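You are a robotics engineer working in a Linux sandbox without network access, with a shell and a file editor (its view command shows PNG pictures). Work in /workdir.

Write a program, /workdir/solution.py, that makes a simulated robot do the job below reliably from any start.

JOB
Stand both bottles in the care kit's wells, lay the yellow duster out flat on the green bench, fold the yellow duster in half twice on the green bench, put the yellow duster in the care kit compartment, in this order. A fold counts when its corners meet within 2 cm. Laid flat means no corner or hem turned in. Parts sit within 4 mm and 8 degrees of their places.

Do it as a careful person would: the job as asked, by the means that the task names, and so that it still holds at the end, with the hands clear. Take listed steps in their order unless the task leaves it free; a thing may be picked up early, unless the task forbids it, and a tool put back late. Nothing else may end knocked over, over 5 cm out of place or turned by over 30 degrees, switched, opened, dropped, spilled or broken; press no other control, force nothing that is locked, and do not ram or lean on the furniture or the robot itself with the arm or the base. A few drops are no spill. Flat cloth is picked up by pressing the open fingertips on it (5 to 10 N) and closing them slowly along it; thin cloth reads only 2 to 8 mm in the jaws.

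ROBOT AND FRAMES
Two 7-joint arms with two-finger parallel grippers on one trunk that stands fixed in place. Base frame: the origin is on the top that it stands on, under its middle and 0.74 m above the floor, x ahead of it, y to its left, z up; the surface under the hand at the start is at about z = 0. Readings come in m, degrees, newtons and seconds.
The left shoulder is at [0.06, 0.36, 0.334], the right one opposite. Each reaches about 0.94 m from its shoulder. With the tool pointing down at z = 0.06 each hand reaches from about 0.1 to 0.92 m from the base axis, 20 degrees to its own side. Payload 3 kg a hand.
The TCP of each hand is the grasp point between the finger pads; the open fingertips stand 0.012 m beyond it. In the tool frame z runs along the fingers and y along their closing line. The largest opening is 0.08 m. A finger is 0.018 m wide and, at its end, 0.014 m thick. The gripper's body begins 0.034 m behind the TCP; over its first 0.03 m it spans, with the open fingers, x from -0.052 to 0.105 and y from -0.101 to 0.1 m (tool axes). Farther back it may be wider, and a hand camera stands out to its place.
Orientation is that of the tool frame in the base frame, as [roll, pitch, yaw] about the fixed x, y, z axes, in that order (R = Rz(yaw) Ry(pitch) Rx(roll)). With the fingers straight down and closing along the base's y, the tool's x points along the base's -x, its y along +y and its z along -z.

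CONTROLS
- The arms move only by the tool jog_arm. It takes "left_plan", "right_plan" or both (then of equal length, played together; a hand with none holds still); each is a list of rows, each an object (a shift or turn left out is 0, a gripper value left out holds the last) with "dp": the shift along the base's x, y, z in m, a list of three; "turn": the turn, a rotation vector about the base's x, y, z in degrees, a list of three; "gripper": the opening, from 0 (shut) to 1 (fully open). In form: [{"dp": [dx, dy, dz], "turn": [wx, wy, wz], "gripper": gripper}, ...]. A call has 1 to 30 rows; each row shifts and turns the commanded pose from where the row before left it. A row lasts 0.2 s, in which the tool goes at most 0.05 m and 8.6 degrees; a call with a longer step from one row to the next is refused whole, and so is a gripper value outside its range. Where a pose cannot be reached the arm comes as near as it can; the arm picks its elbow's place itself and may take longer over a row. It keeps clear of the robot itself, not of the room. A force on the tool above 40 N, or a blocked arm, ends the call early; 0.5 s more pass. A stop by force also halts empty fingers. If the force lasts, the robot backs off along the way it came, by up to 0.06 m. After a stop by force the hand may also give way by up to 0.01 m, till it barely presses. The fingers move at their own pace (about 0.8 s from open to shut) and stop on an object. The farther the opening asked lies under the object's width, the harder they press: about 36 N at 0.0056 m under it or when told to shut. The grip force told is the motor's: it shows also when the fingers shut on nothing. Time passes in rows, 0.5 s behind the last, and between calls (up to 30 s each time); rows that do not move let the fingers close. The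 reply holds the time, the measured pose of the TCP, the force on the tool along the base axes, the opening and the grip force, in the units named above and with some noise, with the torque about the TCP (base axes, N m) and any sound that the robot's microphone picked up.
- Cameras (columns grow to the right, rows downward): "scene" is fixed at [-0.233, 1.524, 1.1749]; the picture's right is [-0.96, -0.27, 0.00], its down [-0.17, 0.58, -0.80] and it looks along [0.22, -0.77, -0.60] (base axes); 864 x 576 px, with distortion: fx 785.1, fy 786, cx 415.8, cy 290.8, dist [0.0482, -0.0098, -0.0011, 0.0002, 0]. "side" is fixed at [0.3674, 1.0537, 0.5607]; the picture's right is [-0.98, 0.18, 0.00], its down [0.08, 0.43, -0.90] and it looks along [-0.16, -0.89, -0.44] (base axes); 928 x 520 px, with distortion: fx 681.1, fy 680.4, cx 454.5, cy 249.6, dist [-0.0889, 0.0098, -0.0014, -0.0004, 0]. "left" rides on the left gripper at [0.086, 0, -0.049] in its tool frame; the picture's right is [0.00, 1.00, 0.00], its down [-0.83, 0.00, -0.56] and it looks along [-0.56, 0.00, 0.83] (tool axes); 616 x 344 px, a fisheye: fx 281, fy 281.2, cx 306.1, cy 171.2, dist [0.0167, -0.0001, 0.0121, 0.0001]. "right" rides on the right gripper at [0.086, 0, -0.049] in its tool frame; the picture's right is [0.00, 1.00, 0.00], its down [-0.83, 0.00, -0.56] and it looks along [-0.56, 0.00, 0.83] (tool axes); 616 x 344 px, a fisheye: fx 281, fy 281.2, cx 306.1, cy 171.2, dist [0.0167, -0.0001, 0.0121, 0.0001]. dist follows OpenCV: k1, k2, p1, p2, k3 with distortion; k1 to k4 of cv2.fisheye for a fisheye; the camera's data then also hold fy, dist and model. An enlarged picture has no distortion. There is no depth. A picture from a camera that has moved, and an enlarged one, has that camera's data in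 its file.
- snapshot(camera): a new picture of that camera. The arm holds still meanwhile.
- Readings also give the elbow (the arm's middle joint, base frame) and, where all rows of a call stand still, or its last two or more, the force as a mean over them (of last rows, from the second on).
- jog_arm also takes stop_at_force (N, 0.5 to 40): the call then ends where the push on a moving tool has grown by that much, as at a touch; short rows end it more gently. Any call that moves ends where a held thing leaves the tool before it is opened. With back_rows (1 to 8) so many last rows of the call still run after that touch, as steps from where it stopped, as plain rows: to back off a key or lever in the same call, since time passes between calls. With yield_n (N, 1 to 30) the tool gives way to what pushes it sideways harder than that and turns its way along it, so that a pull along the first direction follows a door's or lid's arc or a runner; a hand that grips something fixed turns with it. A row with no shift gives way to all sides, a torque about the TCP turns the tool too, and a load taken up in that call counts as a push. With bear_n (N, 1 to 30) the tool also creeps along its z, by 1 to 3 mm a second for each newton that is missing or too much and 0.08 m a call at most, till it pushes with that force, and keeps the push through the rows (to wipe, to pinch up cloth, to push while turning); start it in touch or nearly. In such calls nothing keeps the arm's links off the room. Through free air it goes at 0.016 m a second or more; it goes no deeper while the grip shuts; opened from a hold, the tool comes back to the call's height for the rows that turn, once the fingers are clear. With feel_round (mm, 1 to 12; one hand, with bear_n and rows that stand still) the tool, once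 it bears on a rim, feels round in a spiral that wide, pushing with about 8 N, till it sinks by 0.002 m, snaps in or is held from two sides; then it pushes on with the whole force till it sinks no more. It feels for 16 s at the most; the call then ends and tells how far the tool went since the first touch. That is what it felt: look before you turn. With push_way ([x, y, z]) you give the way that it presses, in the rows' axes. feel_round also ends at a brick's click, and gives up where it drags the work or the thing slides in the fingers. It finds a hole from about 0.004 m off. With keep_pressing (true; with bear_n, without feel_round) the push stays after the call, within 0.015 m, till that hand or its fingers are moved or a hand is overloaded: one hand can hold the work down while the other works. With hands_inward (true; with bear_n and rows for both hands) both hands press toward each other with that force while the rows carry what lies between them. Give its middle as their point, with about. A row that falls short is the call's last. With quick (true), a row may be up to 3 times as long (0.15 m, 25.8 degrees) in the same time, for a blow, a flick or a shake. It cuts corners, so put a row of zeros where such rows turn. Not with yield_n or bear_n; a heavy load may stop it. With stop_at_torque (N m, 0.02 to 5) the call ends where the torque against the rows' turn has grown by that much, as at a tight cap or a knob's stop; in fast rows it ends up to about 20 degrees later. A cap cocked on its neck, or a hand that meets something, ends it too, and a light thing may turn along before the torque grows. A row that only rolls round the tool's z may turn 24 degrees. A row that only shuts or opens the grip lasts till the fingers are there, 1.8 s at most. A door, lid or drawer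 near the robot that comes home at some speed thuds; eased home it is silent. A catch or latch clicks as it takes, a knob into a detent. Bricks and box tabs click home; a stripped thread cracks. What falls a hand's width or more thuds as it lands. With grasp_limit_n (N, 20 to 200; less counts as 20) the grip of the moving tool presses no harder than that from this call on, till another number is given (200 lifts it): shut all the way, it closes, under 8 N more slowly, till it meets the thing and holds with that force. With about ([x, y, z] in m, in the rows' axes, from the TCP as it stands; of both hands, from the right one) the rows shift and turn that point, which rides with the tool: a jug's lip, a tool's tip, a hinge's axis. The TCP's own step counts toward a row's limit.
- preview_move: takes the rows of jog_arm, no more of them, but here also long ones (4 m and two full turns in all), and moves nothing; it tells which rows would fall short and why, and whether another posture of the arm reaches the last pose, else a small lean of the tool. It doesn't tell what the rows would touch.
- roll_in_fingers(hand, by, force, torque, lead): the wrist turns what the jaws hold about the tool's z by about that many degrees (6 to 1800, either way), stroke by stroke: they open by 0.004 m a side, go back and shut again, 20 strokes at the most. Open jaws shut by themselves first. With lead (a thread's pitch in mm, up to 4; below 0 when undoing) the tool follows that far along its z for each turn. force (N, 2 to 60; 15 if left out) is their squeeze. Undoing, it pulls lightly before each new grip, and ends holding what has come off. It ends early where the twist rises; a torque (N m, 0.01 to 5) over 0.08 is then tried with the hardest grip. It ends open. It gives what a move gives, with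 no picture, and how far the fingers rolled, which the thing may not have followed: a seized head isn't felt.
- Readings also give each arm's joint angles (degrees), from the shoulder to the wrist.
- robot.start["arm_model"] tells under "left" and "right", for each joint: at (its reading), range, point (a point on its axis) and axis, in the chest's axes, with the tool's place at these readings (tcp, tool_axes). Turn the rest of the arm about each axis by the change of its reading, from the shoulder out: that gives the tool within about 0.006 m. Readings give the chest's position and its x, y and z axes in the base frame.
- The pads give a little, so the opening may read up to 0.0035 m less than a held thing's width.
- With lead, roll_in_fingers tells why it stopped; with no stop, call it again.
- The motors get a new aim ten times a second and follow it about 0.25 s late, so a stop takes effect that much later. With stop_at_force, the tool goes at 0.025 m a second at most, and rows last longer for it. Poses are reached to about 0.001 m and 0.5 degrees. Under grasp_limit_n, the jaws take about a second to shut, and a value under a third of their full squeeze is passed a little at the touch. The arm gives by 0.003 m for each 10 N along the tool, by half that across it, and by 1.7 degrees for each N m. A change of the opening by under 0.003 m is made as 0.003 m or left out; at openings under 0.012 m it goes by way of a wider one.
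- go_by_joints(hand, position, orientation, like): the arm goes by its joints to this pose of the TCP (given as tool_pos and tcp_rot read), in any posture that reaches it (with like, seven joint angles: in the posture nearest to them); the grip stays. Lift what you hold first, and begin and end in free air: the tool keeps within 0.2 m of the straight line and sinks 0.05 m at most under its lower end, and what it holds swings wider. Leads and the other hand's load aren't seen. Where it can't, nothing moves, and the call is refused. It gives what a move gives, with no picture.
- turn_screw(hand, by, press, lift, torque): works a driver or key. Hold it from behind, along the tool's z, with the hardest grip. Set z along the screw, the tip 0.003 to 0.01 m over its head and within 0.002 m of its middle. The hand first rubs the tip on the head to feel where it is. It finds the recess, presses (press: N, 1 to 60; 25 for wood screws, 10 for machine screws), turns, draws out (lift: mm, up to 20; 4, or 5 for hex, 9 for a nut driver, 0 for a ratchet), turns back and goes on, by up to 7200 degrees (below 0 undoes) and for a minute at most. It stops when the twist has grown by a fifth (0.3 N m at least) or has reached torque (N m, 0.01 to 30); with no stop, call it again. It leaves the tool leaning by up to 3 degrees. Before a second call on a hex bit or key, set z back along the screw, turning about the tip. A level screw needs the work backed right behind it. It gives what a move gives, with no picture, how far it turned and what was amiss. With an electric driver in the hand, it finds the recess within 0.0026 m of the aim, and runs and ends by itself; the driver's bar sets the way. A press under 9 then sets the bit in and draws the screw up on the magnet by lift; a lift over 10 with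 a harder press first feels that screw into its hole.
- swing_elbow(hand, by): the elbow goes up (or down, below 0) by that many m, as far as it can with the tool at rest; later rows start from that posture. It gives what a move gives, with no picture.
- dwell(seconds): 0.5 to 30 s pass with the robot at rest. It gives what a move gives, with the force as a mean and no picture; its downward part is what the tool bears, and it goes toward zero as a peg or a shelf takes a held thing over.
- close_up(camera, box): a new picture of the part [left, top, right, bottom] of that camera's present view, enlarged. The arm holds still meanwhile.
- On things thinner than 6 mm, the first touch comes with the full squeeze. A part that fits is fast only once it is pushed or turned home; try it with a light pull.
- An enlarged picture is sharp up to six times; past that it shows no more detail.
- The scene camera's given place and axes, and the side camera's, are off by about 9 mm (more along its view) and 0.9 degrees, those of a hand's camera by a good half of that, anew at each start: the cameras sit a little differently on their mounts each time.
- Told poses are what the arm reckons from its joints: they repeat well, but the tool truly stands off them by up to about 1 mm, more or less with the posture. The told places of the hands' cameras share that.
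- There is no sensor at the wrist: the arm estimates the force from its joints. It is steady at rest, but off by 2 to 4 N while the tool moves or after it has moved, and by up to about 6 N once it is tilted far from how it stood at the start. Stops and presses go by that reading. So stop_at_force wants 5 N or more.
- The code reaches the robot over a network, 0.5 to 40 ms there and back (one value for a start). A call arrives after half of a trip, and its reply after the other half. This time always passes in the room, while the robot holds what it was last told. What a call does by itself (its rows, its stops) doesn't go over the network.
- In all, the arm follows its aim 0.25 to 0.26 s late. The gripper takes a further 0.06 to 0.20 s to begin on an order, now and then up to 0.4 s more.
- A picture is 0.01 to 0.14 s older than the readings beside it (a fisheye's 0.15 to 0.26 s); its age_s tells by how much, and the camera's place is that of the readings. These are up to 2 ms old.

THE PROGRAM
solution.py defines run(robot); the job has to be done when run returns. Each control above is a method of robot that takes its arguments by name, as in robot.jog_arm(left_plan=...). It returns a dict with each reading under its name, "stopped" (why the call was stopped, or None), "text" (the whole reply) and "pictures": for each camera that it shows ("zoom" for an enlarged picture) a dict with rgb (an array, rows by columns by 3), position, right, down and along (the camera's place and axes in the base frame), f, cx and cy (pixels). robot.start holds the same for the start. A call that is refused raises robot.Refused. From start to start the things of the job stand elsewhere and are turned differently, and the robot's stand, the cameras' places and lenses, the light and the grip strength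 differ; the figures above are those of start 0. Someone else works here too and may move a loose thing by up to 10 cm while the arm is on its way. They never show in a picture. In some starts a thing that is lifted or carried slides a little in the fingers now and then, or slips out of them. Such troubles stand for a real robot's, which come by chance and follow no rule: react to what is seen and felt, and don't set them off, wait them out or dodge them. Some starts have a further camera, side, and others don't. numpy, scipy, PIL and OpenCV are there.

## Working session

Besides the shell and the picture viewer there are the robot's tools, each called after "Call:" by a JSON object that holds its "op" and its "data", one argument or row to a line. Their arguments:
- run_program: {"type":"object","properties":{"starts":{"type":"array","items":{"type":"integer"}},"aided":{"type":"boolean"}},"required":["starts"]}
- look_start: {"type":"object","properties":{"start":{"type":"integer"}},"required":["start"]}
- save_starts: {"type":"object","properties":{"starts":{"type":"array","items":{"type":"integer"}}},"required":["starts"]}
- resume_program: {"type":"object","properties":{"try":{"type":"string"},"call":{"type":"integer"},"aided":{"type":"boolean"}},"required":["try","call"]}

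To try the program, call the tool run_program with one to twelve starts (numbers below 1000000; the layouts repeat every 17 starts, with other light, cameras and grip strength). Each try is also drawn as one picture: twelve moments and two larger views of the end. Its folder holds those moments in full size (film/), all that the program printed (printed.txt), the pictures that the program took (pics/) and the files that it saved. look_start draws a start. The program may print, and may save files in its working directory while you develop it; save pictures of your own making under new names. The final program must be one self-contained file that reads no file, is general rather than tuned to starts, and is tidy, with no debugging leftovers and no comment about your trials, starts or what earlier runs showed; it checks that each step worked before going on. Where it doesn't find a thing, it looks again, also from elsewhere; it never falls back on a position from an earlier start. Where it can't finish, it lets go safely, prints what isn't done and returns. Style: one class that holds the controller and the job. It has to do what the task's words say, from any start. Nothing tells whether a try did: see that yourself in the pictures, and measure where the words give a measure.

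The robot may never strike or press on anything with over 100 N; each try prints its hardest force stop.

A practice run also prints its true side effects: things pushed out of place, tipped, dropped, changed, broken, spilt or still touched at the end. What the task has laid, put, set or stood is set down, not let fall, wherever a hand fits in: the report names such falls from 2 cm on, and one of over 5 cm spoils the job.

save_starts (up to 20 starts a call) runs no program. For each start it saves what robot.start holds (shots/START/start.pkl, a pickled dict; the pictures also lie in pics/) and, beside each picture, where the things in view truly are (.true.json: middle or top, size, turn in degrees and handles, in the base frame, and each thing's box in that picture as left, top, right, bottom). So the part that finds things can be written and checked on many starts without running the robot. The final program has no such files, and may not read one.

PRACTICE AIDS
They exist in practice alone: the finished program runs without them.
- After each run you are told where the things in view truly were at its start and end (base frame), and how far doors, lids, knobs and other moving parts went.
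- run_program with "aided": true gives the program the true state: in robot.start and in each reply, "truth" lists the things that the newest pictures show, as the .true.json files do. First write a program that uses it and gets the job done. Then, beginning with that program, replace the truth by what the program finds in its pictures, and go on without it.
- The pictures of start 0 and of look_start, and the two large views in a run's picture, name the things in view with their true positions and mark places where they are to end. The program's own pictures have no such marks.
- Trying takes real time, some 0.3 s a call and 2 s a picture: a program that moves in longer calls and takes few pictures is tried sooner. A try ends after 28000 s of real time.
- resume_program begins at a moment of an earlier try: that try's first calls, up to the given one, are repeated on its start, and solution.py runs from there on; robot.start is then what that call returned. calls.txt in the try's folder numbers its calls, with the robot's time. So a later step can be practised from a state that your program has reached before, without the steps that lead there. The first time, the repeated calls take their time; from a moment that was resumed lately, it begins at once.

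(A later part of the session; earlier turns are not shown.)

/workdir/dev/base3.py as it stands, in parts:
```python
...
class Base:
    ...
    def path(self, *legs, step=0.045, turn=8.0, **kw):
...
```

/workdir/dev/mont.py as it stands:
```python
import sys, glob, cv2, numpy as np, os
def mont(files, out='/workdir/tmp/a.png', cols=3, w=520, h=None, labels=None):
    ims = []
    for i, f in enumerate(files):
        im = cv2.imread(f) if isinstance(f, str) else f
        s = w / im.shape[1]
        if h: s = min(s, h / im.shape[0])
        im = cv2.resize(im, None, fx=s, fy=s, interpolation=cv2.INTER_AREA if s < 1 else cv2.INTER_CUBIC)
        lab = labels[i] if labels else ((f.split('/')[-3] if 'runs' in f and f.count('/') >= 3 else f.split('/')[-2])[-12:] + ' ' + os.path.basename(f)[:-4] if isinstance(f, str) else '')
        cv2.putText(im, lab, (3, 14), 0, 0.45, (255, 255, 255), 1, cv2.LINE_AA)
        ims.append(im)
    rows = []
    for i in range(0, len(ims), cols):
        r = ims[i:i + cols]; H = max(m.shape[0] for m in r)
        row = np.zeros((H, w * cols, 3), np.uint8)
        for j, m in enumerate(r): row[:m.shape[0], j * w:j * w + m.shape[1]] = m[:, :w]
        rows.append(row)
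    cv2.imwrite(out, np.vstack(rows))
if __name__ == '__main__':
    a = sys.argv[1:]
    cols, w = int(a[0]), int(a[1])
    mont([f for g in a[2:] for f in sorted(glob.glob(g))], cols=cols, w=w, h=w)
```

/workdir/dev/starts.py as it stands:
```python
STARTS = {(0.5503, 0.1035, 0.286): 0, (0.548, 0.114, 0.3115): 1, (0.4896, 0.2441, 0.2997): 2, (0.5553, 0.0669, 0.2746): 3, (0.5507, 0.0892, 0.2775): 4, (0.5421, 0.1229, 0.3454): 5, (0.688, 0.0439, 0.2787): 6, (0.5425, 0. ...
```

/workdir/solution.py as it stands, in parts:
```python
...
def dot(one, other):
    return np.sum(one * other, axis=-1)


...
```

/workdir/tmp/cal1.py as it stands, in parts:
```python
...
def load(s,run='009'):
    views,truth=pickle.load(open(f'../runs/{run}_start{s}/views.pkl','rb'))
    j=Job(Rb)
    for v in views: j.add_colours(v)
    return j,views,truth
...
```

```bash
cd /workdir/tmp; cat > fc2.py <<'EOF'
import pickle,numpy as np,sys
sys.path[:0]=['/workdir']
from solution import unit,across,angle_between,dot
np.set_printoptions(precision=0,suppress=True,linewidth=200)
def gap(du,corner,k=2,lim=32):
    o=du['outline']; a,b=o-np.roll(o,k,0),np.roll(o,-k,0)-o
    turn=np.degrees(np.arctan2(a[:,0]*b[:,1]-a[:,1]*b[:,0],dot(a,b)))
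    tips=o[(turn>lim)&(turn>=np.max([np.roll(turn,s) for s in(-1,1)],0))&(np.linalg.norm(o-corner,axis=1)<0.08)]
    return np.linalg.norm(tips[:,None]-tips,axis=2).max() if len(tips) else 1
seen=set()
for kind in('F1','F2'):
  R=[]
  for f,w,du,C in pickle.load(open('folds.pkl','rb')):
    D=np.linalg.norm(C[:,None]-C,axis=2)*1000
    fr=du['frame']; s=du['size']
    key=(f.split('/')[0],tuple((D/4).round().ravel()))
    if key in seen: continue
    if kind=='F1' and 0.12<s[0]<0.2 and s[1]>0.27 and w in('F1','before'):
        ends=[fr[np.argmin(np.linalg.norm(fr-c[:2],axis=1))] for c in C]
        i=np.argmax(D[0]>100) ; t=[np.sort(D[k])[1] for k in (0,i)]
        R.append((max(t),f,np.array(t),np.array([gap(du,ends[k]) for k in(0,i)])*1000,s*1000,round(du['fill'],3),du['sides']*1000,round(du['waviness']*1000,1),round(du['relief'],2))); seen.add(key)
    if kind=='F2' and s[0]>0.12 and s[1]<0.21:
        c=fr[np.argmin(np.linalg.norm(fr-C[:,:2].mean(0),axis=1))]
        R.append((D.max(),f,w,round(max(D[0,1],D[1,2],D[2,3],D[3,0])),round(gap(du,c)*1000),np.array([gap(du,p) for p in fr])*1000,s*1000,round(du['fill'],3),round(du['area'],3),round(du['waviness']*1000,1))); seen.add(key)
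  for r in sorted(R,key=lambda r:r[0]): print(kind,round(r[0]),r[1].replace('_start','.')[:-4],*r[2:])
EOF
python3 fc2.py
```

```text
F1 5 073.105/n10 [5. 4.] [0. 0.] [163. 322.] 0.971 [320. 160. 318. 158.] 2.4 0.05
F1 6 076.218/n29 [6. 2.] [0. 0.] [160. 320.] 0.976 [317. 159. 318. 157.] 8.8 0.5
F1 6 073.108/n10 [4. 6.] [0. 0.] [162. 321.] 0.96 [158. 319. 158. 317.] 4.4 0.06
F1 6 074.13/n01 [6. 5.] [1000.    0.] [162. 324.] 0.971 [320. 159. 318. 161.] 3.7 0.06
F1 6 075.13/n01 [6. 5.] [0. 0.] [163. 323.] 0.971 [320. 159. 320. 161.] 3.0 0.07
F1 6 073.100/n15 [3. 6.] [4. 8.] [162. 322.] 0.95 [320. 160. 316. 155.] 4.1 0.05
F1 6 076.213/n12 [3. 6.] [   0. 1000.] [162. 321.] 0.974 [158. 318. 161. 319.] 3.0 0.05
F1 7 076.207/n12 [6. 7.] [6. 0.] [164. 326.] 0.95 [158. 324. 161. 321.] 4.1 0.04
F1 7 073.106/n23 [7. 5.] [0. 0.] [161. 321.] 0.966 [157. 317. 159. 318.] 3.2 0.06
F1 8 073.110/n12 [8. 5.] [0. 0.] [161. 322.] 0.973 [156. 318. 160. 318.] 3.0 0.07
F1 9 076.204/n15 [2. 9.] [0. 0.] [162. 320.] 0.969 [319. 159. 318. 158.] 2.8 0.06
F1 9 076.212/n07 [9. 5.] [0. 0.] [163. 323.] 0.965 [322. 158. 319. 157.] 3.9 0.04
F1 10 076.219/n19 [10.  2.] [0. 0.] [162. 319.] 0.974 [317. 158. 317. 160.] 2.1 0.05
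F1 10 073.109/n20 [ 3. 10.] [4. 0.] [163. 323.] 0.96 [158. 318. 159. 319.] 3.0 0.04
F1 11 076.220/n29 [11.  3.] [0. 4.] [162. 323.] 0.968 [159. 319. 158. 318.] 2.6 0.04
F1 13 073.104/n11 [ 4. 13.] [0. 0.] [162. 322.] 0.974 [319. 160. 319. 160.] 5.3 0.17
F1 14 073.101/n13 [ 7. 14.] [0. 0.] [160. 318.] 0.967 [315. 157. 315. 154.] 3.7 0.27
F1 19 076.205/n19 [19.  5.] [18.  0.] [163. 322.] 0.954 [319. 159. 316. 154.] 3.6 0.07
F1 20 076.206/n17 [15. 20.] [17. 23.] [161. 325.] 0.96 [324. 157. 320. 158.] 10.3 0.5
F1 21 076.205/n07 [12. 21.] [11.  0.] [161. 323.] 0.934 [152. 320. 159. 311.] 5.4 0.53
F1 23 073.107/n11 [23.  9.] [ 9. 59.] [161. 323.] 0.965 [322. 159. 319. 156.] 6.9 0.13
F1 25 073.110/n28 [25.  8.] [0. 0.] [160. 318.] 0.942 [150. 316. 153. 310.] 7.3 0.34
F1 26 073.102/n14 [26. 10.] [62.  0.] [161. 329.] 0.938 [157. 324. 154. 316.] 7.6 0.14
F1 27 073.106/n07 [15. 27.] [ 4. 35.] [163. 330.] 0.936 [157. 327. 156. 319.] 11.9 0.56
F1 27 076.209/n16 [18. 27.] [ 0. 30.] [160. 329.] 0.946 [325. 157. 318. 155.] 9.8 0.47
F1 28 076.211/n15 [28.  7.] [0. 0.] [162. 321.] 0.955 [317. 160. 316. 158.] 7.3 0.09
F1 33 076.220/n16 [16. 33.] [ 0. 31.] [168. 333.] 0.922 [323. 160. 328. 165.] 14.6 0.73
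F2 13 073.104/n15 F2 13 0 [38. 46.  0.  0.] [164. 165.] 0.938 0.257 12.3
F2 14 073.104/n17 F2 14 1000 [   0.   12. 1000.   27.] [164. 165.] 0.946 0.259 12.2
F2 14 076.207/n16 F2 14 14 [   0. 1000.    0.   14.] [165. 166.] 0.936 0.259 9.4
F2 14 073.110/n16 F2 12 0 [0. 0. 0. 0.] [160. 161.] 0.954 0.248 2.6
F2 15 076.207/n14 F2 14 12 [ 0. 12.  0.  0.] [163. 166.] 0.938 0.257 8.9
F2 15 075.13/n03 F2 15 17 [16. 17.  0.  0.] [164. 169.] 0.945 0.263 8.6
F2 16 073.109/n26 F2 16 0 [0. 0. 0. 0.] [161. 164.] 0.917 0.244 4.7
F2 16 075.13/n05 F2 16 0 [0. 0. 0. 0.] [165. 169.] 0.943 0.266 6.0
F2 16 073.109/n24 F2 16 0 [  11.    0. 1000.    0.] [162. 163.] 0.915 0.243 4.8
F2 16 073.106/n29 F2 16 15 [ 0.  4. 15.  6.] [161. 167.] 0.941 0.255 5.1
F2 17 073.106/n31 F2 17 1000 [  37.    4. 1000.    0.] [166. 168.] 0.794 0.223 15.9
F2 17 073.106/n27 F2 17 0 [0. 0. 0. 0.] [162. 164.] 0.939 0.251 3.8
F2 17 075.13/n07 IN 13 0 [17. 18.  0. 28.] [168. 178.] 0.827 0.249 11.8
F2 18 073.101/n18 F2 17 0 [0. 0. 0. 6.] [164. 166.] 0.944 0.258 4.7
F2 18 073.101/n19 F2 16 13 [13.  0.  0. 18.] [163. 169.] 0.942 0.26 5.6
F2 18 074.13/n03 F2 15 0 [0. 0. 0. 0.] [162. 163.] 0.966 0.257 2.3
F2 18 073.104/n14 F2 18 0 [18.  0.  0.  0.] [165. 165.] 0.944 0.26 10.7
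F2 20 073.109/n23 F2 19 0 [0. 0. 0. 6.] [148. 165.] 0.952 0.235 3.1
F2 23 073.110/n15 F2 20 0 [0. 0. 0. 0.] [159. 161.] 0.977 0.252 2.9
F2 23 076.219/n25 IN 22 22 [11. 47.  0. 22.] [160. 172.] 0.823 0.229 26.9
F2 23 073.101/n16 F2 23 52 [52.  0.  0.  0.] [162. 162.] 0.966 0.256 4.0
F2 24 073.107/n19 F2 24 0 [ 0. 78.  0.  0.] [161. 166.] 0.932 0.251 3.8
F2 25 073.108/n18 F2 25 0 [ 0.  0.  0. 53.] [162. 164.] 0.954 0.255 2.9
F2 25 076.219/n21 F2 22 21 [  21.   12. 1000.   10.] [162. 162.] 0.929 0.245 8.0
F2 25 073.106/n33 F2 25 0 [83.  0.  0.  0.] [163. 169.] 0.835 0.233 18.3
F2 25 076.218/n31 F2 17 16 [16. 16. 74.  0.] [161. 172.] 0.901 0.251 13.4
F2 25 076.218/n37 IN 20 19 [  40. 1000.   19.    0.] [145. 173.] 0.896 0.226 12.8
F2 25 076.218/n35 IN 18 50 [16. 25. 50.  0.] [145. 181.] 0.853 0.226 14.7
F2 25 073.107/n18 F2 25 0 [0. 9. 0. 0.] [161. 171.] 0.923 0.256 5.3
F2 26 076.219/n23 F2 21 18 [  12. 1000.   30.   18.] [161. 162.] 0.931 0.245 8.0
F2 26 073.108/n17 F2 26 6 [0. 6. 4. 0.] [163. 165.] 0.949 0.258 4.4
F2 26 073.108/n15 F2 26 0 [0. 0. 0. 0.] [161. 166.] 0.957 0.259 3.3
F2 27 073.101/n17 F2 27 0 [ 0.  0.  0. 11.] [162. 167.] 0.939 0.256 4.5
F2 27 073.107/n17 F2 27 0 [ 0. 12.  0.  0.] [161. 170.] 0.929 0.256 4.1
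F2 30 076.205/n09 F2 30 23 [  16.   23.    0. 1000.] [161. 166.] 0.929 0.249 8.1
F2 30 073.108/n13 F2 30 0 [0. 0. 0. 0.] [160. 168.] 0.959 0.26 3.7
F2 30 076.212/n09 F2 18 18 [18.  0.  0.  0.] [163. 174.] 0.936 0.266 8.5
F2 31 076.206/n19 F2 28 33 [  21.   33. 1000.    0.] [163. 172.] 0.932 0.264 5.7
F2 32 076.220/n31 F2 24 21 [27. 21.  0.  0.] [172. 173.] 0.921 0.277 14.2
F2 32 073.107/n16 F2 32 0 [0. 0. 0. 0.] [162. 171.] 0.932 0.259 5.5
F2 34 073.100/n20 F2 34 0 [   0. 1000. 1000.   24.] [162. 163.] 0.948 0.252 4.4
F2 35 073.100/n22 F2 35 14 [14.  0.  0. 22.] [162. 164.] 0.95 0.254 4.9
F2 35 073.104/n19 F2 35 55 [ 6. 49. 55. 45.] [167. 184.] 0.865 0.268 8.2
F2 35 073.109/n28 F2 32 0 [ 0.  0. 41.  0.] [168. 180.] 0.926 0.282 5.6
F2 35 073.100/n19 F2 35 10 [10.  0.  0.  0.] [161. 162.] 0.951 0.25 3.5
F2 37 073.100/n18 F2 37 0 [ 0. 19.  0.  0.] [161. 162.] 0.957 0.251 4.1
F2 39 076.204/n17 F2 39 36 [ 0.  0.  0. 36.] [170. 173.] 0.868 0.257 13.2
F2 43 073.106/n26 F2 43 0 [0. 0. 0. 0.] [160. 160.] 0.973 0.251 3.3
F2 55 076.213/n14 F2 55 65 [ 0.  0.  0. 65.] [174. 174.] 0.861 0.263 12.9
F2 56 073.106/n15 F2 50 0 [   0.    0. 1000.   68.] [157. 173.] 0.828 0.226 19.7
F2 57 073.106/n13 F2 53 0 [ 0.  0.  0. 20.] [156. 174.] 0.86 0.234 14.3
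F2 58 073.110/n18 F2 58 74 [ 0. 37. 74. 43.] [147. 148.] 0.727 0.159 18.6
F2 58 073.106/n12 F2 52 0 [ 0.  0.  0. 42.] [159. 173.] 0.912 0.253 11.5
F2 59 073.106/n10 F2 55 0 [50.  0.  0.  0.] [163. 174.] 0.883 0.252 16.7
F2 59 073.106/n11 F2 54 0 [   0.   55. 1000.   52.] [163. 174.] 0.889 0.253 15.3
F2 65 073.106/n09 F2 65 0 [44.  0.  0.  0.] [163. 173.] 0.914 0.26 12.2
F2 66 076.205/n21 F2 50 64 [ 0. 64.  0.  0.] [176. 184.] 0.86 0.28 22.8
F2 71 073.109/n22 F2 71 63 [ 6. 63. 78.  0.] [144. 176.] 0.905 0.232 12.8
F2 72 073.104/n13 F2 71 69 [ 0.  0. 73. 69.] [142. 174.] 0.898 0.224 10.0
F2 73 073.110/n33 F2 73 67 [ 0. 67.  0.  0.] [163. 163.] 0.858 0.229 12.1
F2 74 073.110/n34 F2 74 0 [0. 0. 0. 0.] [161. 164.] 0.721 0.191 36.1
F2 76 073.100/n17 F2 73 0 [ 0.  0. 30.  0.] [161. 168.] 0.955 0.26 4.7
F2 77 073.110/n32 F2 77 0 [0. 0. 0. 0.] [163. 164.] 0.927 0.251 6.4
F2 82 073.110/n14 F2 82 0 [0. 0. 0. 0.] [159. 161.] 0.978 0.252 2.5
F2 84 073.110/n31 F2 83 0 [0. 0. 0. 0.] [163. 164.] 0.927 0.249 6.8
F2 85 073.110/n30 F2 84 0 [0. 0. 0. 0.] [165. 168.] 0.914 0.255 6.4
F2 90 073.108/n12 F2 90 0 [73.  0.  0.  0.] [165. 172.] 0.927 0.265 5.0
F2 94 073.106/n25 F2 93 8 [ 0.  8. 61.  0.] [159. 164.] 0.96 0.251 3.7
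F2 98 073.101/n15 F2 98 0 [ 0.  0.  0. 72.] [159. 161.] 0.961 0.248 11.3
F2 107 073.105/n18 F2 107 26 [ 0.  0. 12. 26.] [169. 172.] 0.929 0.271 7.3
F2 108 073.105/n17 F2 108 26 [ 0.  0.  0. 26.] [170. 173.] 0.919 0.274 8.2
F2 108 073.105/n16 F2 108 27 [ 0.  4.  9. 27.] [170. 174.] 0.919 0.273 8.5
F2 109 073.105/n15 F2 109 31 [ 0.  0. 14. 31.] [170. 173.] 0.919 0.274 8.8
F2 110 073.105/n14 F2 110 28 [ 0.  0. 10. 28.] [169. 174.] 0.932 0.275 7.9
F2 111 073.105/n13 F2 111 0 [ 0.  0. 10.  0.] [170. 175.] 0.917 0.276 9.9
F2 112 073.107/n14 F2 112 0 [0. 0. 0. 0.] [161. 169.] 0.937 0.257 5.3
F2 119 073.107/n15 F2 118 0 [ 0. 12.  0.  0.] [162. 169.] 0.936 0.259 4.6
F2 128 073.105/n12 F2 128 61 [ 0.  0.  0. 61.] [171. 176.] 0.909 0.275 8.9
F2 138 073.102/n21 F2 138 0 [13.  0.  0.  0.] [163. 164.] 0.941 0.252 4.7
F2 146 073.107/n13 F2 146 0 [ 0.  0.  0. 43.] [162. 172.] 0.931 0.261 7.4
F2 153 073.102/n22 F2 153 0 [17.  0.  0.  0.] [162. 164.] 0.929 0.249 5.6
F2 160 073.102/n17 F2 158 0 [0. 0. 0. 0.] [163. 163.] 0.934 0.251 5.1
F2 166 073.102/n16 F2 159 0 [51.  0.  0.  0.] [158. 164.] 0.947 0.248 5.1
F2 166 073.102/n19 F2 166 0 [14.  0.  0.  0.] [164. 164.] 0.94 0.253 4.7
F2 169 073.102/n20 F2 169 0 [14.  0.  0.  0.] [162. 164.] 0.932 0.249 4.4
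F2 170 073.102/n18 F2 170 0 [14.  0.  0.  0.] [163. 163.] 0.926 0.249 5.5
```

```bash
cd /workdir; awk '/def fold_again/{f=1} f{print} /putting the duster away/{if(f)exit}' runs/073_start104/solution.py | head -90; awk '/development only/{f=1} f' runs/073_start104/solution.py | awk '/^LIMIT = 2|^def report/{f=1} f' | tail -60; python3 dev/mont.py 7 280 runs/073_start104/n1[2-5].jpg runs/073_start110/n1[4-6].jpg runs/073_start101/n1[5-9].jpg runs/073_start109/n2[23].jpg runs/073_start107/n1[3-9].jpg runs/073_start108/n1[2-5].jpg runs/073_start106/n2[5-7].jpg
```

```text
    def fold_again(self, strip, crease):
        """Turns the strip's far end over onto its near one. Returns the direction in which it went."""
        by_x = strip['quad'][np.argsort(-strip['quad'][:, 0])]
        starts, ends = (pair[np.argsort(-pair[:, 1])] for pair in (by_x[:2], by_x[2:]))
        forward = unit(np.sum(ends - starts, axis=0))
        legs = self.page_turn(starts, ends, [0.024 if SIDE[hand] * crease[1] > 0 else 0.019 for hand in HANDS])
        self.note('fold2', legs[0], min(self.margins(h, [l[h] for l in legs]).min() for h in HANDS) * 1000)
        if (self.travel(self.above(legs[0], 0.04)) and self.reachable(legs) and self.pinch(legs[0], 0.016, forward, depth=0.0038)
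                and self.move({**shut(legs)[1], 'step': 0.012}, *shut(legs[2:]), step=0.025)):
            self.move(*({hand: tipped(changed(pose, pose[:2] + forward * ahead, z, opening=opening), forward, tip)
                         for hand, pose in legs[-1].items()} for ahead, z, tip, opening in (
                (0.006, 0.045, 0, 0.018), (0.014, 0.043, 5, 0.03), (0.014, 0.043, 5, 0.03), (0.006, TRAVEL_HEIGHT, 5, 0.03))))
            self.duster_place = 0.25 * starts.mean(axis=0) + 0.75 * ends.mean(axis=0)
        self.drop_cloth()
        return forward

    def smooth_fold(self, crease, forward):
        """Wipes out the hem that the second fold has left turned back. Returns the duster if it then lies folded."""
        packet = self.see_duster()
        self.is_folded(packet, 2)
        for _ in range(3):
            if packet['size'][1] > 0.23 or packet['fill'] < 0.8:
                break
            open_end, crease_end = (max(packet['quad'], key=lambda corner: corner @ (forward + way * crease)) for way in (-1, 1))
            along = unit(crease_end - open_end)
            for end, aside in ((open_end, 0.031), (crease_end, -0.035)):
                self.turn_out(end + aside * along - (FLAP_SHORT + 0.034) * forward, forward)
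            packet = self.see_duster()
            self.is_folded(packet, 2)
            outward = unit(forward - along)
            self.turn_out(open_end - 0.07 * outward, outward)
            packet = self.see_duster()
            if self.is_folded(packet, 2):
                return packet
        return None

    # ------------------------------------------------------------------ putting the duster away
def report(j, what, variant=''):
    C = np.array(j.robot.truth['yellow duster']['own_corners'])
    D = np.linalg.norm(C[:, None] - C, axis=2) * 1000
    log('RES RESULT', what, variant, 'd01 d23 d12 d30 d02 d13', np.round([D[0, 1], D[2, 3], D[1, 2], D[3, 0], D[0, 2], D[1, 3]]), j.duster['size'], round(j.duster['fill'], 2))
    j.note(what)
    return C

def glance(j, tag):
    if not getattr(j, 'peeking', False): return
    j.peeks = getattr(j, 'peeks', 0) + 1
    hands = [h for h in HANDS if not j.rests(h)]
    mid = np.mean([j.aim[h][:3] for h in hands], axis=0); mid[2] = mid[2] / 2 + 0.01
    for cam in ('scene',):
        if not hasattr(j, 'fixed'):
            j.fixed = j.robot.snapshot(camera=cam)['pictures'][cam]
        c = j.fixed
        p = pixels_of(dict(c, place=np.array(c['position']), axes=np.array([c['right'], c['down'], c['along']]).T), mid)
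        r = 0.2 * c['f'] / np.linalg.norm(mid - c['position'])
        p = np.clip(p, r + 1, np.array(c['rgb'].shape[1::-1]) - r - 1)
        v = j.robot.close_up(camera=cam, box=[int(p[0] - r), int(p[1] - 0.75 * r), int(p[0] + r), int(p[1] + 0.75 * r)])['pictures']['zoom']
        cv2.imwrite(f'g{j.peeks:03d}_{tag}.jpg', cv2.resize(v['rgb'][..., ::-1], (480, 360), interpolation=cv2.INTER_AREA))
    log('RES glance', j.peeks, tag, j.robot.truth['yellow duster']['own_corners'], [j.state[h + '_opening'] for h in hands], [j.aim[h][:3] for h in hands])
Job.glance = glance
LIMIT = 2300
def closeup(j, tag, point, yaw=None, distance=0.2):
    hand = LEFT if point[1] > 0 else RIGHT
    v = j.look_at(hand, raised(point, 0.005), distance, yaw, 200)
    keep = {k: v[k] for k in v if k not in ('red', 'blue', 'light', 'bench', 'yellow', 'smooth', 'shading')}
    pickle.dump(dict(view=keep, truth=j.robot.truth['yellow duster'], point=point), open(f'c{j.count:02d}_{tag}.pkl', 'wb'))

def is_folded(j, d, layers):
    C = report(j, f'F{layers}')[:, :2]
    D = np.sort(np.linalg.norm(C[:, None] - C, axis=2), axis=1)
    if layers == 1: return 0.11 < d['size'][0] < 0.2 and d['size'][1] > 0.25 and D[:, 1].max() < 0.035
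    return d['size'][1] < 0.2 and d['size'][0] > 0.135 and D.max() < 0.021
Job.is_folded = is_folded

def run(robot):
    j = Job(Spy(robot))
    j.chance = np.random.default_rng(j.robot.id + 5)
    j.survey()
    for name in BOTTLES:
        try: j.stow_bottle(name)
        except Trouble as t: log('RES trouble', t)
    try:
        j.stow_duster()
        j.note('DONE')
    except TimeUp:
        pass
    j.travel({})
```

View /workdir/tmp/a.png

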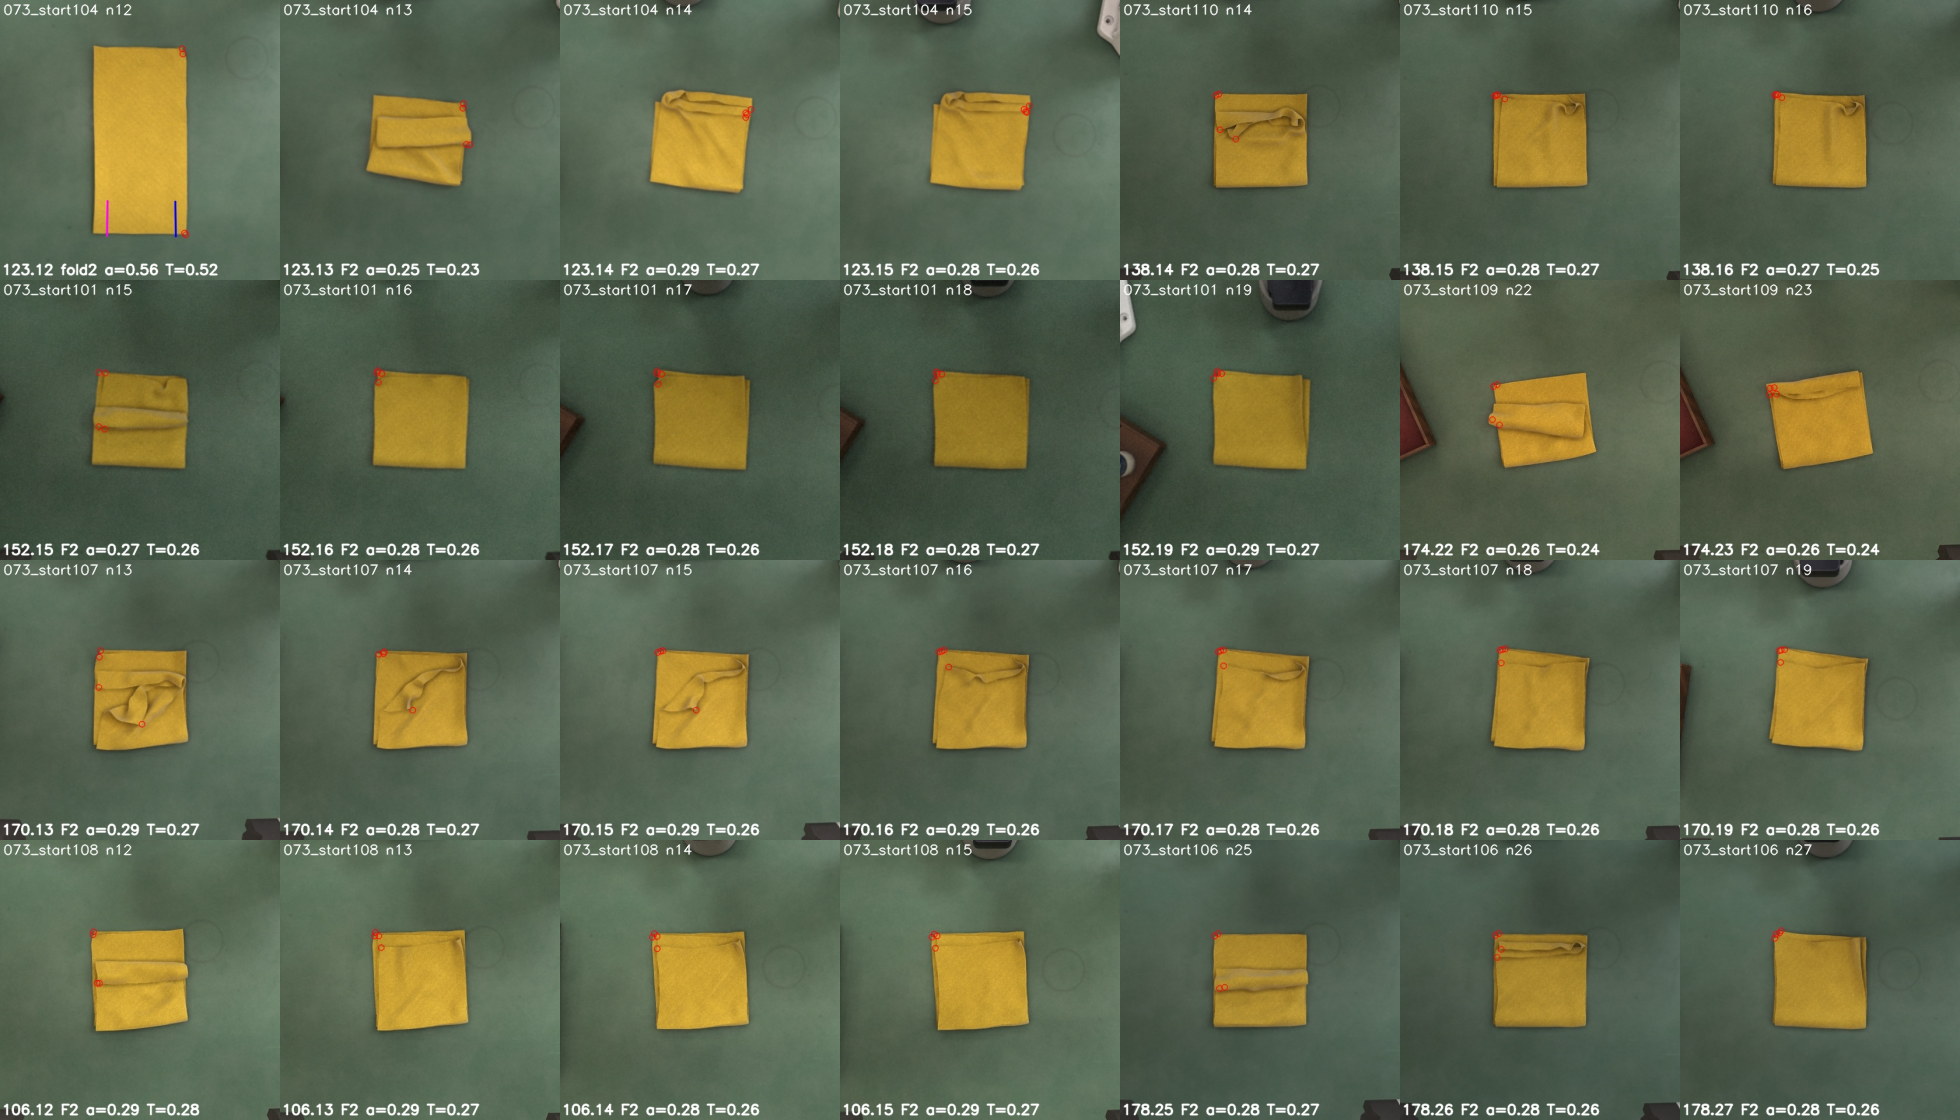

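```bash
cd /workdir; for r in runs/076*; do echo ${r:14} $(grep -h 'RES note' $r/log.txt | awk '{printf "%s:%.2f@%d ", $4, $6, $NF}'); done | cut -c1-900
```

```text
204 hang:0.13@151 hang:0.27@235 hem:0.31@330 hang:0.27@507 tips:0.30@598 hem:0.26@702 hang:0.30@836 hem:0.30@910 hem:0.73@1141 wipe:0.84@1249 tug:0.81@1287 hem:0.85@1337 tug:0.99@1445 fold1:1.00@1496 F1:0.51@1591 fold2:0.51@1600 F2:0.26@1766 hang:0.26@1786 hem:0.29@1874 hang:0.29@2036 hang:0.33@2126 hem:0.32@2242
205 hang:0.17@135 hem:0.39@274 hem:0.82@415 tug:0.90@534 hem:0.93@576 fold1:1.01@678 F1:0.49@774 fold2:0.49@787 F2:0.25@923 hang:0.25@949 hang:0.21@1053 tips:0.27@1151 hem:0.33@1249 hem:0.51@1465 wipe:0.94@1587 tug:0.94@1615 tug:0.98@1651 fold1:1.00@1691 F1:0.51@1795 fold2:0.51@1808 F2:0.28@1975 hang:0.28@2003 hang:0.14@2112 tips:0.26@2244
206 hang:0.16@124 hem:0.47@209 hang:0.38@361 hang:0.30@443 hem:0.46@553 wipe:0.82@666 wipe:0.84@693 hem:0.84@719 wipe:0.82@825 wipe:0.86@851 hem:0.87@883 wipe:0.94@981 tug:0.94@1011 hem:0.99@1056 tug:0.97@1177 fold1:1.00@1214 F1:0.51@1329 fold2:0.51@1342 F2:0.26@1507 hang:0.26@1529 hem:0.32@1621 hem:0.38@1759 hang:0.42@2005 hang:0.26@2098 hang:0.34@2198 hem:0.38@2268
207 hang:0.17@189 hang:0.32@270 hang:0.25@384 hem:0.36@466 hang:0.33@607 hem:0.32@676 hem:0.42@797 hem:0.48@1004 wipe:0.98@1118 tug:0.99@1150 fold1:1.02@1188 F1:0.51@1281 fold2:0.51@1293 F2:0.26@1477 slide:0.26@1497 F2:0.26@1535 slide:0.26@1574 F2:0.26@1596 slide:0.26@1634 F2:0.26@1661 slide:0.26@1698 F2:0.26@1722 slide:0.26@1758 F2:0.26@1781 slide:0.26@1814 F2:0.26@1838 slide:0.26@1876 F2:0.26@1901 slide:0.26@1939 F2:0.26@1962 slide:0.26@2000 hang:0.26@2041 hem:0.34@2161
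209 hang:0.14@212 hang:0.39@311 tips:0.33@394 hem:0.41@508 tug:0.89@654 wipe:0.93@689 hem:0.93@724 wipe:0.89@830 hem:0.91@859 wipe:0.86@955 hem:0.86@997 hem:0.92@1126 wipe:0.98@1234 hem:0.98@1267 fold1:0.99@1378 F1:0.50@1478 hem:0.50@1514 wipe:0.77@1620 hem:0.79@1662 wipe:0.73@1791 wipe:0.75@1817 tug:0.74@1851 hem:0.76@1907 wipe:0.87@2042 wipe:0.90@2072 hem:0.92@2110 wipe:0.96@2225 hem:0.96@2262 wipe:0.86@2376
211 hang:0.15@181 hang:0.26@290 tips:0.35@373 hang:0.32@483 tips:0.38@558 hem:0.35@658 hem:0.38@846 wipe:0.78@964 hem:0.80@1004 tug:0.85@1196 tug:0.96@1253 hem:0.96@1311 tug:0.93@1427 fold1:0.99@1462 F1:0.50@1544 hem:0.50@1576 hem:0.34@1817 hem:0.33@1975 hang:0.44@2281
212 hang:0.17@139 hem:0.44@232 hem:0.42@387 hem:0.67@649 tug:0.98@737 fold1:0.99@774 F1:0.51@873 fold2:0.51@883 F2:0.27@1063 hang:0.27@1089 hem:0.28@1205 hem:0.29@1487 hem:0.32@1709 hang:0.32@1971 hem:0.33@2072 hang:0.30@2264
213 hang:0.17@142 hem:0.32@240 hem:0.37@371 hem:0.60@527 tug:0.84@638 tug:0.88@676 hem:0.89@722 tug:0.81@845 tug:0.80@889 hem:0.81@925 fold1:1.00@1054 F1:0.51@1159 fold2:0.51@1168 F2:0.26@1321 hang:0.26@1347 hang:0.20@1451 hang:0.17@1547 tips:0.28@1662 hem:0.50@1816 wipe:0.92@1924 hang:0.95@2000 hem:0.39@2077 tug:0.83@2223 tug:0.87@2267 wipe:0.89@2307
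215 hang:0.16@126 hem:0.26@220 hang:0.35@534 hang:0.34@625 tips:0.30@708 hang:0.26@822 hang:0.26@911 hem:0.28@1003 hem:0.66@1190 hem:0.46@1273 wipe:0.79@1480 wipe:0.79@1504 hem:0.79@1539 wipe:0.87@1697 tug:0.92@1732 tug:0.92@1765 hem:0.98@1799 tug:0.96@1909 fold1:1.00@1941 F1:0.18@2035 hem:0.19@2064
218 hang:0.18@129 tips:0.38@224 hang:0.30@333 hem:0.48@428 hem:0.46@581 hem:0.47@717 hem:0.47@845 tug:0.91@951 tug:0.92@988 hem:0.96@1030 tug:0.93@1159 tug:0.98@1195 hem:0.97@1242 wipe:0.92@1400 tug:0.93@1433 tug:0.93@1469 hem:0.94@1513 wipe:0.84@1665 hem:0.86@1700 wipe:0.97@1804 wipe:0.97@1833 hem:0.98@1870 wipe:0.99@1967 tug:0.99@1994 hem:0.99@2026 wipe:0.94@2151 hem:0.94@2187 fold1:1.00@2273 F1:0.50@2372 fold2:0.50@2387 F2:0.25@2573 slide:0.25@2592 F2:0.25@2641 drag:0.25@2661 IN:0.23@2752 slide:0.23@2761 IN:0.23@2790 DONE:0.23@2795
219 hang:0.19@131 hang:0.41@236 hem:0.32@303 hang:0.34@564 tips:0.30@664 hem:0.39@772 hem:0.75@969 wipe:0.90@1088 tug:0.90@1120 tug:0.93@1165 wipe:0.94@1205 hem:0.97@1258 wipe:0.85@1408 tug:0.84@1441 tug:0.87@1485 hem:0.92@1527 tug:0.96@1654 fold1:1.01@1694 F1:0.51@1792 fold2:0.51@1802 F2:0.24@1941 slide:0.24@1958 F2:0.24@1992 drag:0.24@2006 IN:0.23@2078 DONE:0.23@2082
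220 hang:0.15@124 hang:0.28@218 hang:0.22@304 hang:0.26@399 tips:0.28@509 hem:0.46@619 wipe:0.70@772 tug:0.70@818 hem:0.70@855 tug:0.82@974 tug:0.83@1015 hem:0.82@1061 tug:0.97@1181 tug:0.99@1221 fold1:1.00@1258 F1:0.52@1373 hem:0.52@1407 hang:0.22@1500 hang:0.22@1584 tips:0.33@1681 hem:0.42@1766 wipe:0.73@1876 hem:0.72@1909 tug:0.85@2023 hem:0.88@2073 wipe:0.95@2214 tug:0.95@2236 fold1:1.00@2271 F1:0.51@2376 fold2:0.51@2392 F2:0.28@2540
```

```bash
cd /workdir; wc -l src/*.py; cat dev/build.sh; cat dev/e_all.py; cat dev/debug.py
```

```text
    64 src/00_head.py
   211 src/10_math.py
   374 src/20_motion.py
   319 src/30_seeing.py
   120 src/40_bottles.py
   116 src/50_duster.py
   333 src/60_cloth.py
   107 src/70_fold.py
   127 src/80_stow.py
    19 src/90_job.py
  1790 total
#!/bin/bash
# build.sh [experiment.py ...]
cd /workdir
if [ -z "$1" ]; then cat src/*.py > solution.py; else cat $(ls src/*.py | grep -v 99_) dev/starts.py dev/debug.py "$@" > solution.py; fi
python3 -c "import ast;ast.parse(open('solution.py').read())" && wc -l solution.py
LIMIT = 2300
def closeup(j, tag, point, yaw=None, distance=0.2):
    hand = LEFT if point[1] > 0 else RIGHT
    v = j.look_at(hand, raised(point, 0.005), distance, yaw, 200)
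    keep = {k: v[k] for k in v if k not in ('red', 'blue', 'light', 'bench', 'yellow', 'smooth', 'shading')}
    pickle.dump(dict(view=keep, truth=j.robot.truth['yellow duster'], point=point), open(f'c{j.count:02d}_{tag}.pkl', 'wb'))

def is_folded_once(j, d, crease):
    C = report(j, 'F1')[:, :2]
    D = np.sort(np.linalg.norm(C[:, None] - C, axis=2), axis=1)
    ok = 0.11 < d['size'][0] < 0.2 and d['size'][1] > 0.25
    if ok:
        for k, corner in enumerate(d['quad'][np.argsort(d['quad'] @ crease)[:2]]): closeup(j, f'F1{k}', corner + 0.2 * (d['middle'] - corner))
    return ok and D[:, 1].max() < 0.022
def is_folded_twice(j, d, closed, stowed):
    C = report(j, 'IN' if stowed else 'F2')[:, :2]
    ok = d['size'][1] < 0.2 and d['size'][0] > 0.135
    if ok: closeup(j, 'F2', d['middle'] - 0.075 * closed, distance=0.24 if stowed else 0.2)
    return ok and np.linalg.norm(C[:, None] - C, axis=2).max() < 0.026
Job.is_folded_once, Job.is_folded_twice = is_folded_once, is_folded_twice

def run(robot):
    j = Job(Spy(robot))
    j.chance = np.random.default_rng(j.robot.id + 5)
    j.survey()
    for name in BOTTLES:
        try: j.stow_bottle(name)
        except Trouble as t: log('RES trouble', t)
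    try:
        j.stow_duster()
        j.note(what='DONE')
    except TimeUp:
        pass
    except Trouble as t: log('RES trouble', t)
    j.travel({})


# ======================= development only =======================
import time, pickle
np.set_printoptions(precision=3, suppress=True, linewidth=220)
LOG = open('log.txt', 'w')
def log(*a):
    print(*a, file=LOG, flush=True)

class TimeUp(Exception): pass
class Spy:
    def __init__(self, robot):
        self.last = 0; self.r = robot; self.start = robot.start; self.Refused = robot.Refused
        self.t0 = time.time(); self.n = 0; self.truth = {}; self.note(robot.start)
        self.id = STARTS.get(tuple(robot.start['left_tool_pos']), int(robot.start['left_tool_pos'][0] * 1e4) % 100 + 100)
    def note(self, s):
        for t in s.get('truth') or []:
            was = self.truth.get(t['name'])
            if was and any(k in t['name'] for k in ('kit', 'bottle', 'brush', ' tin')) and 'centre' in t and np.linalg.norm(np.subtract(t['centre'], was['centre'])) > 0.003:
                log('RES MOVED', t['name'], was['centre'], t['centre'], t.get('tilt'))
            self.truth[t['name']] = t
            if t['name'] == 'yellow duster' and t['own_corners'] != getattr(self, 'last', 0) and s.get('pictures'):
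                self.last = t['own_corners']
                C = np.array(t['own_corners'])
                log('   truth', t['own_corners'], 'open', t['lies_open'], 'top', t['top_z'], 'sides', np.linalg.norm(C - np.roll(C, -1, 0), axis=1))
    def __getattr__(self, name):
        f = getattr(self.r, name)
        def call(**kw):
            s = f(**kw); self.n += 1
            head = f"  #{self.n} {name} rt={time.time()-self.t0:.0f} t={s.get('clock')}"
            if name == 'jog_arm':
                extra = [l for l in s['text'].split('\n') if not l.startswith(('clock', 'left_', 'right_', 'chest', 'left joints', 'right joints', 'stop'))]
                for h in HANDS:
                    if h + '_plan' in kw:
                        head += f" | {h[0]}{len(kw[h+'_plan'])} {s[h+'_tool_pos']} F={s[h+'_wrist_force']} o={s[h+'_opening']} g={s[h+'_finger_force']}"
                if s['stopped'] or extra: head += f"\n  !! {s['stopped']} {extra} q={s['left_joint angles']} {s['right_joint angles']}"
            log(head); self.note(s)
            return s
        return call

LIMIT = 1700
import sys
_see = Job.see_duster
def see_duster(self):
    self.duster = _see(self)
    return self.duster
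Job.see_duster = see_duster
NAMES = dict(hang_out='hang', spread='hem', tug='tug', turn_out='wipe', fold_once='fold1', fold_again='fold2', slide='slide', draw_in='drag')
def note(self, poses=None, cost=0, what=None):
    duster = self.duster
    frame = sys._getframe()
    while what is None:
        frame = frame.f_back; what = NAMES.get(frame.f_code.co_name)
        if what == 'hem' and frame.f_locals['inward'] is None: what = 'tips'
    if time.time() - self.robot.t0 > LIMIT and what in ('hang', 'tips', 'hem'): raise TimeUp
    self.count = getattr(self, 'count', 0) + 1
    v = duster['view']; mid = duster['middle']; cell = 0.001; o = mid - 0.24
    im = np.clip(top_view(v, v['rgb'], o, (480, 480), cell, 0.002), 0, 255).astype(np.uint8)[..., ::-1].copy()
    px = lambda p: tuple(int(round(t)) for t in ((np.asarray(p)[:2] - o) / cell)[::-1])
    T = self.robot.truth.get('yellow duster')
    if T:
        for c in T['own_corners']: cv2.circle(im, px(c), 5, (0, 0, 255), 1, cv2.LINE_AA)
    for h, p in (poses or {}).items():
        u = heading(p[3] + 90) * p[6] / 2
        cv2.line(im, px(p[:2] - u), px(p[:2] + u), (255, 0, 0) if h == LEFT else (255, 0, 255), 2, cv2.LINE_AA)
    cv2.putText(im, f"{self.robot.id}.{self.count} {what} a={duster['area']:.2f} T={T['lies_open'] if T else '-'}", (3, 470), 0, 0.8, (255, 255, 255), 2, cv2.LINE_AA)
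    cv2.imwrite(f'n{self.count:02d}.jpg', im)
    log('RES note', self.count, what, round(cost, 1), round(duster['area'], 3), T['lies_open'] if T else '', 'call', self.robot.n, 'rt', round(time.time() - self.robot.t0))
    keep = {k: v[k] for k in v if k not in ('red', 'blue', 'light', 'bench', 'yellow', 'smooth', 'shading')}
    pickle.dump(dict(view=keep, truth=T, kit=self.kit, bottles=self.bottles, walls=self.walls, room=None if self.room is None else self.room.astype(np.float16), err=self.camera_error, bench=self.bench_colour, aim=self.aim, call=self.robot.n), open(f'n{self.count:02d}.pkl', 'wb'))
Job.note = note

def report(j, what, variant=''):
    C = np.array(j.robot.truth['yellow duster']['own_corners'])
    D = np.linalg.norm(C[:, None] - C, axis=2) * 1000
    log('RES RESULT', what, variant, 'd01 d23 d12 d30 d02 d13', np.round([D[0, 1], D[2, 3], D[1, 2], D[3, 0], D[0, 2], D[1, 3]]), j.duster['size'], round(j.duster['fill'], 2))
    j.note(what=what)
    return C
```

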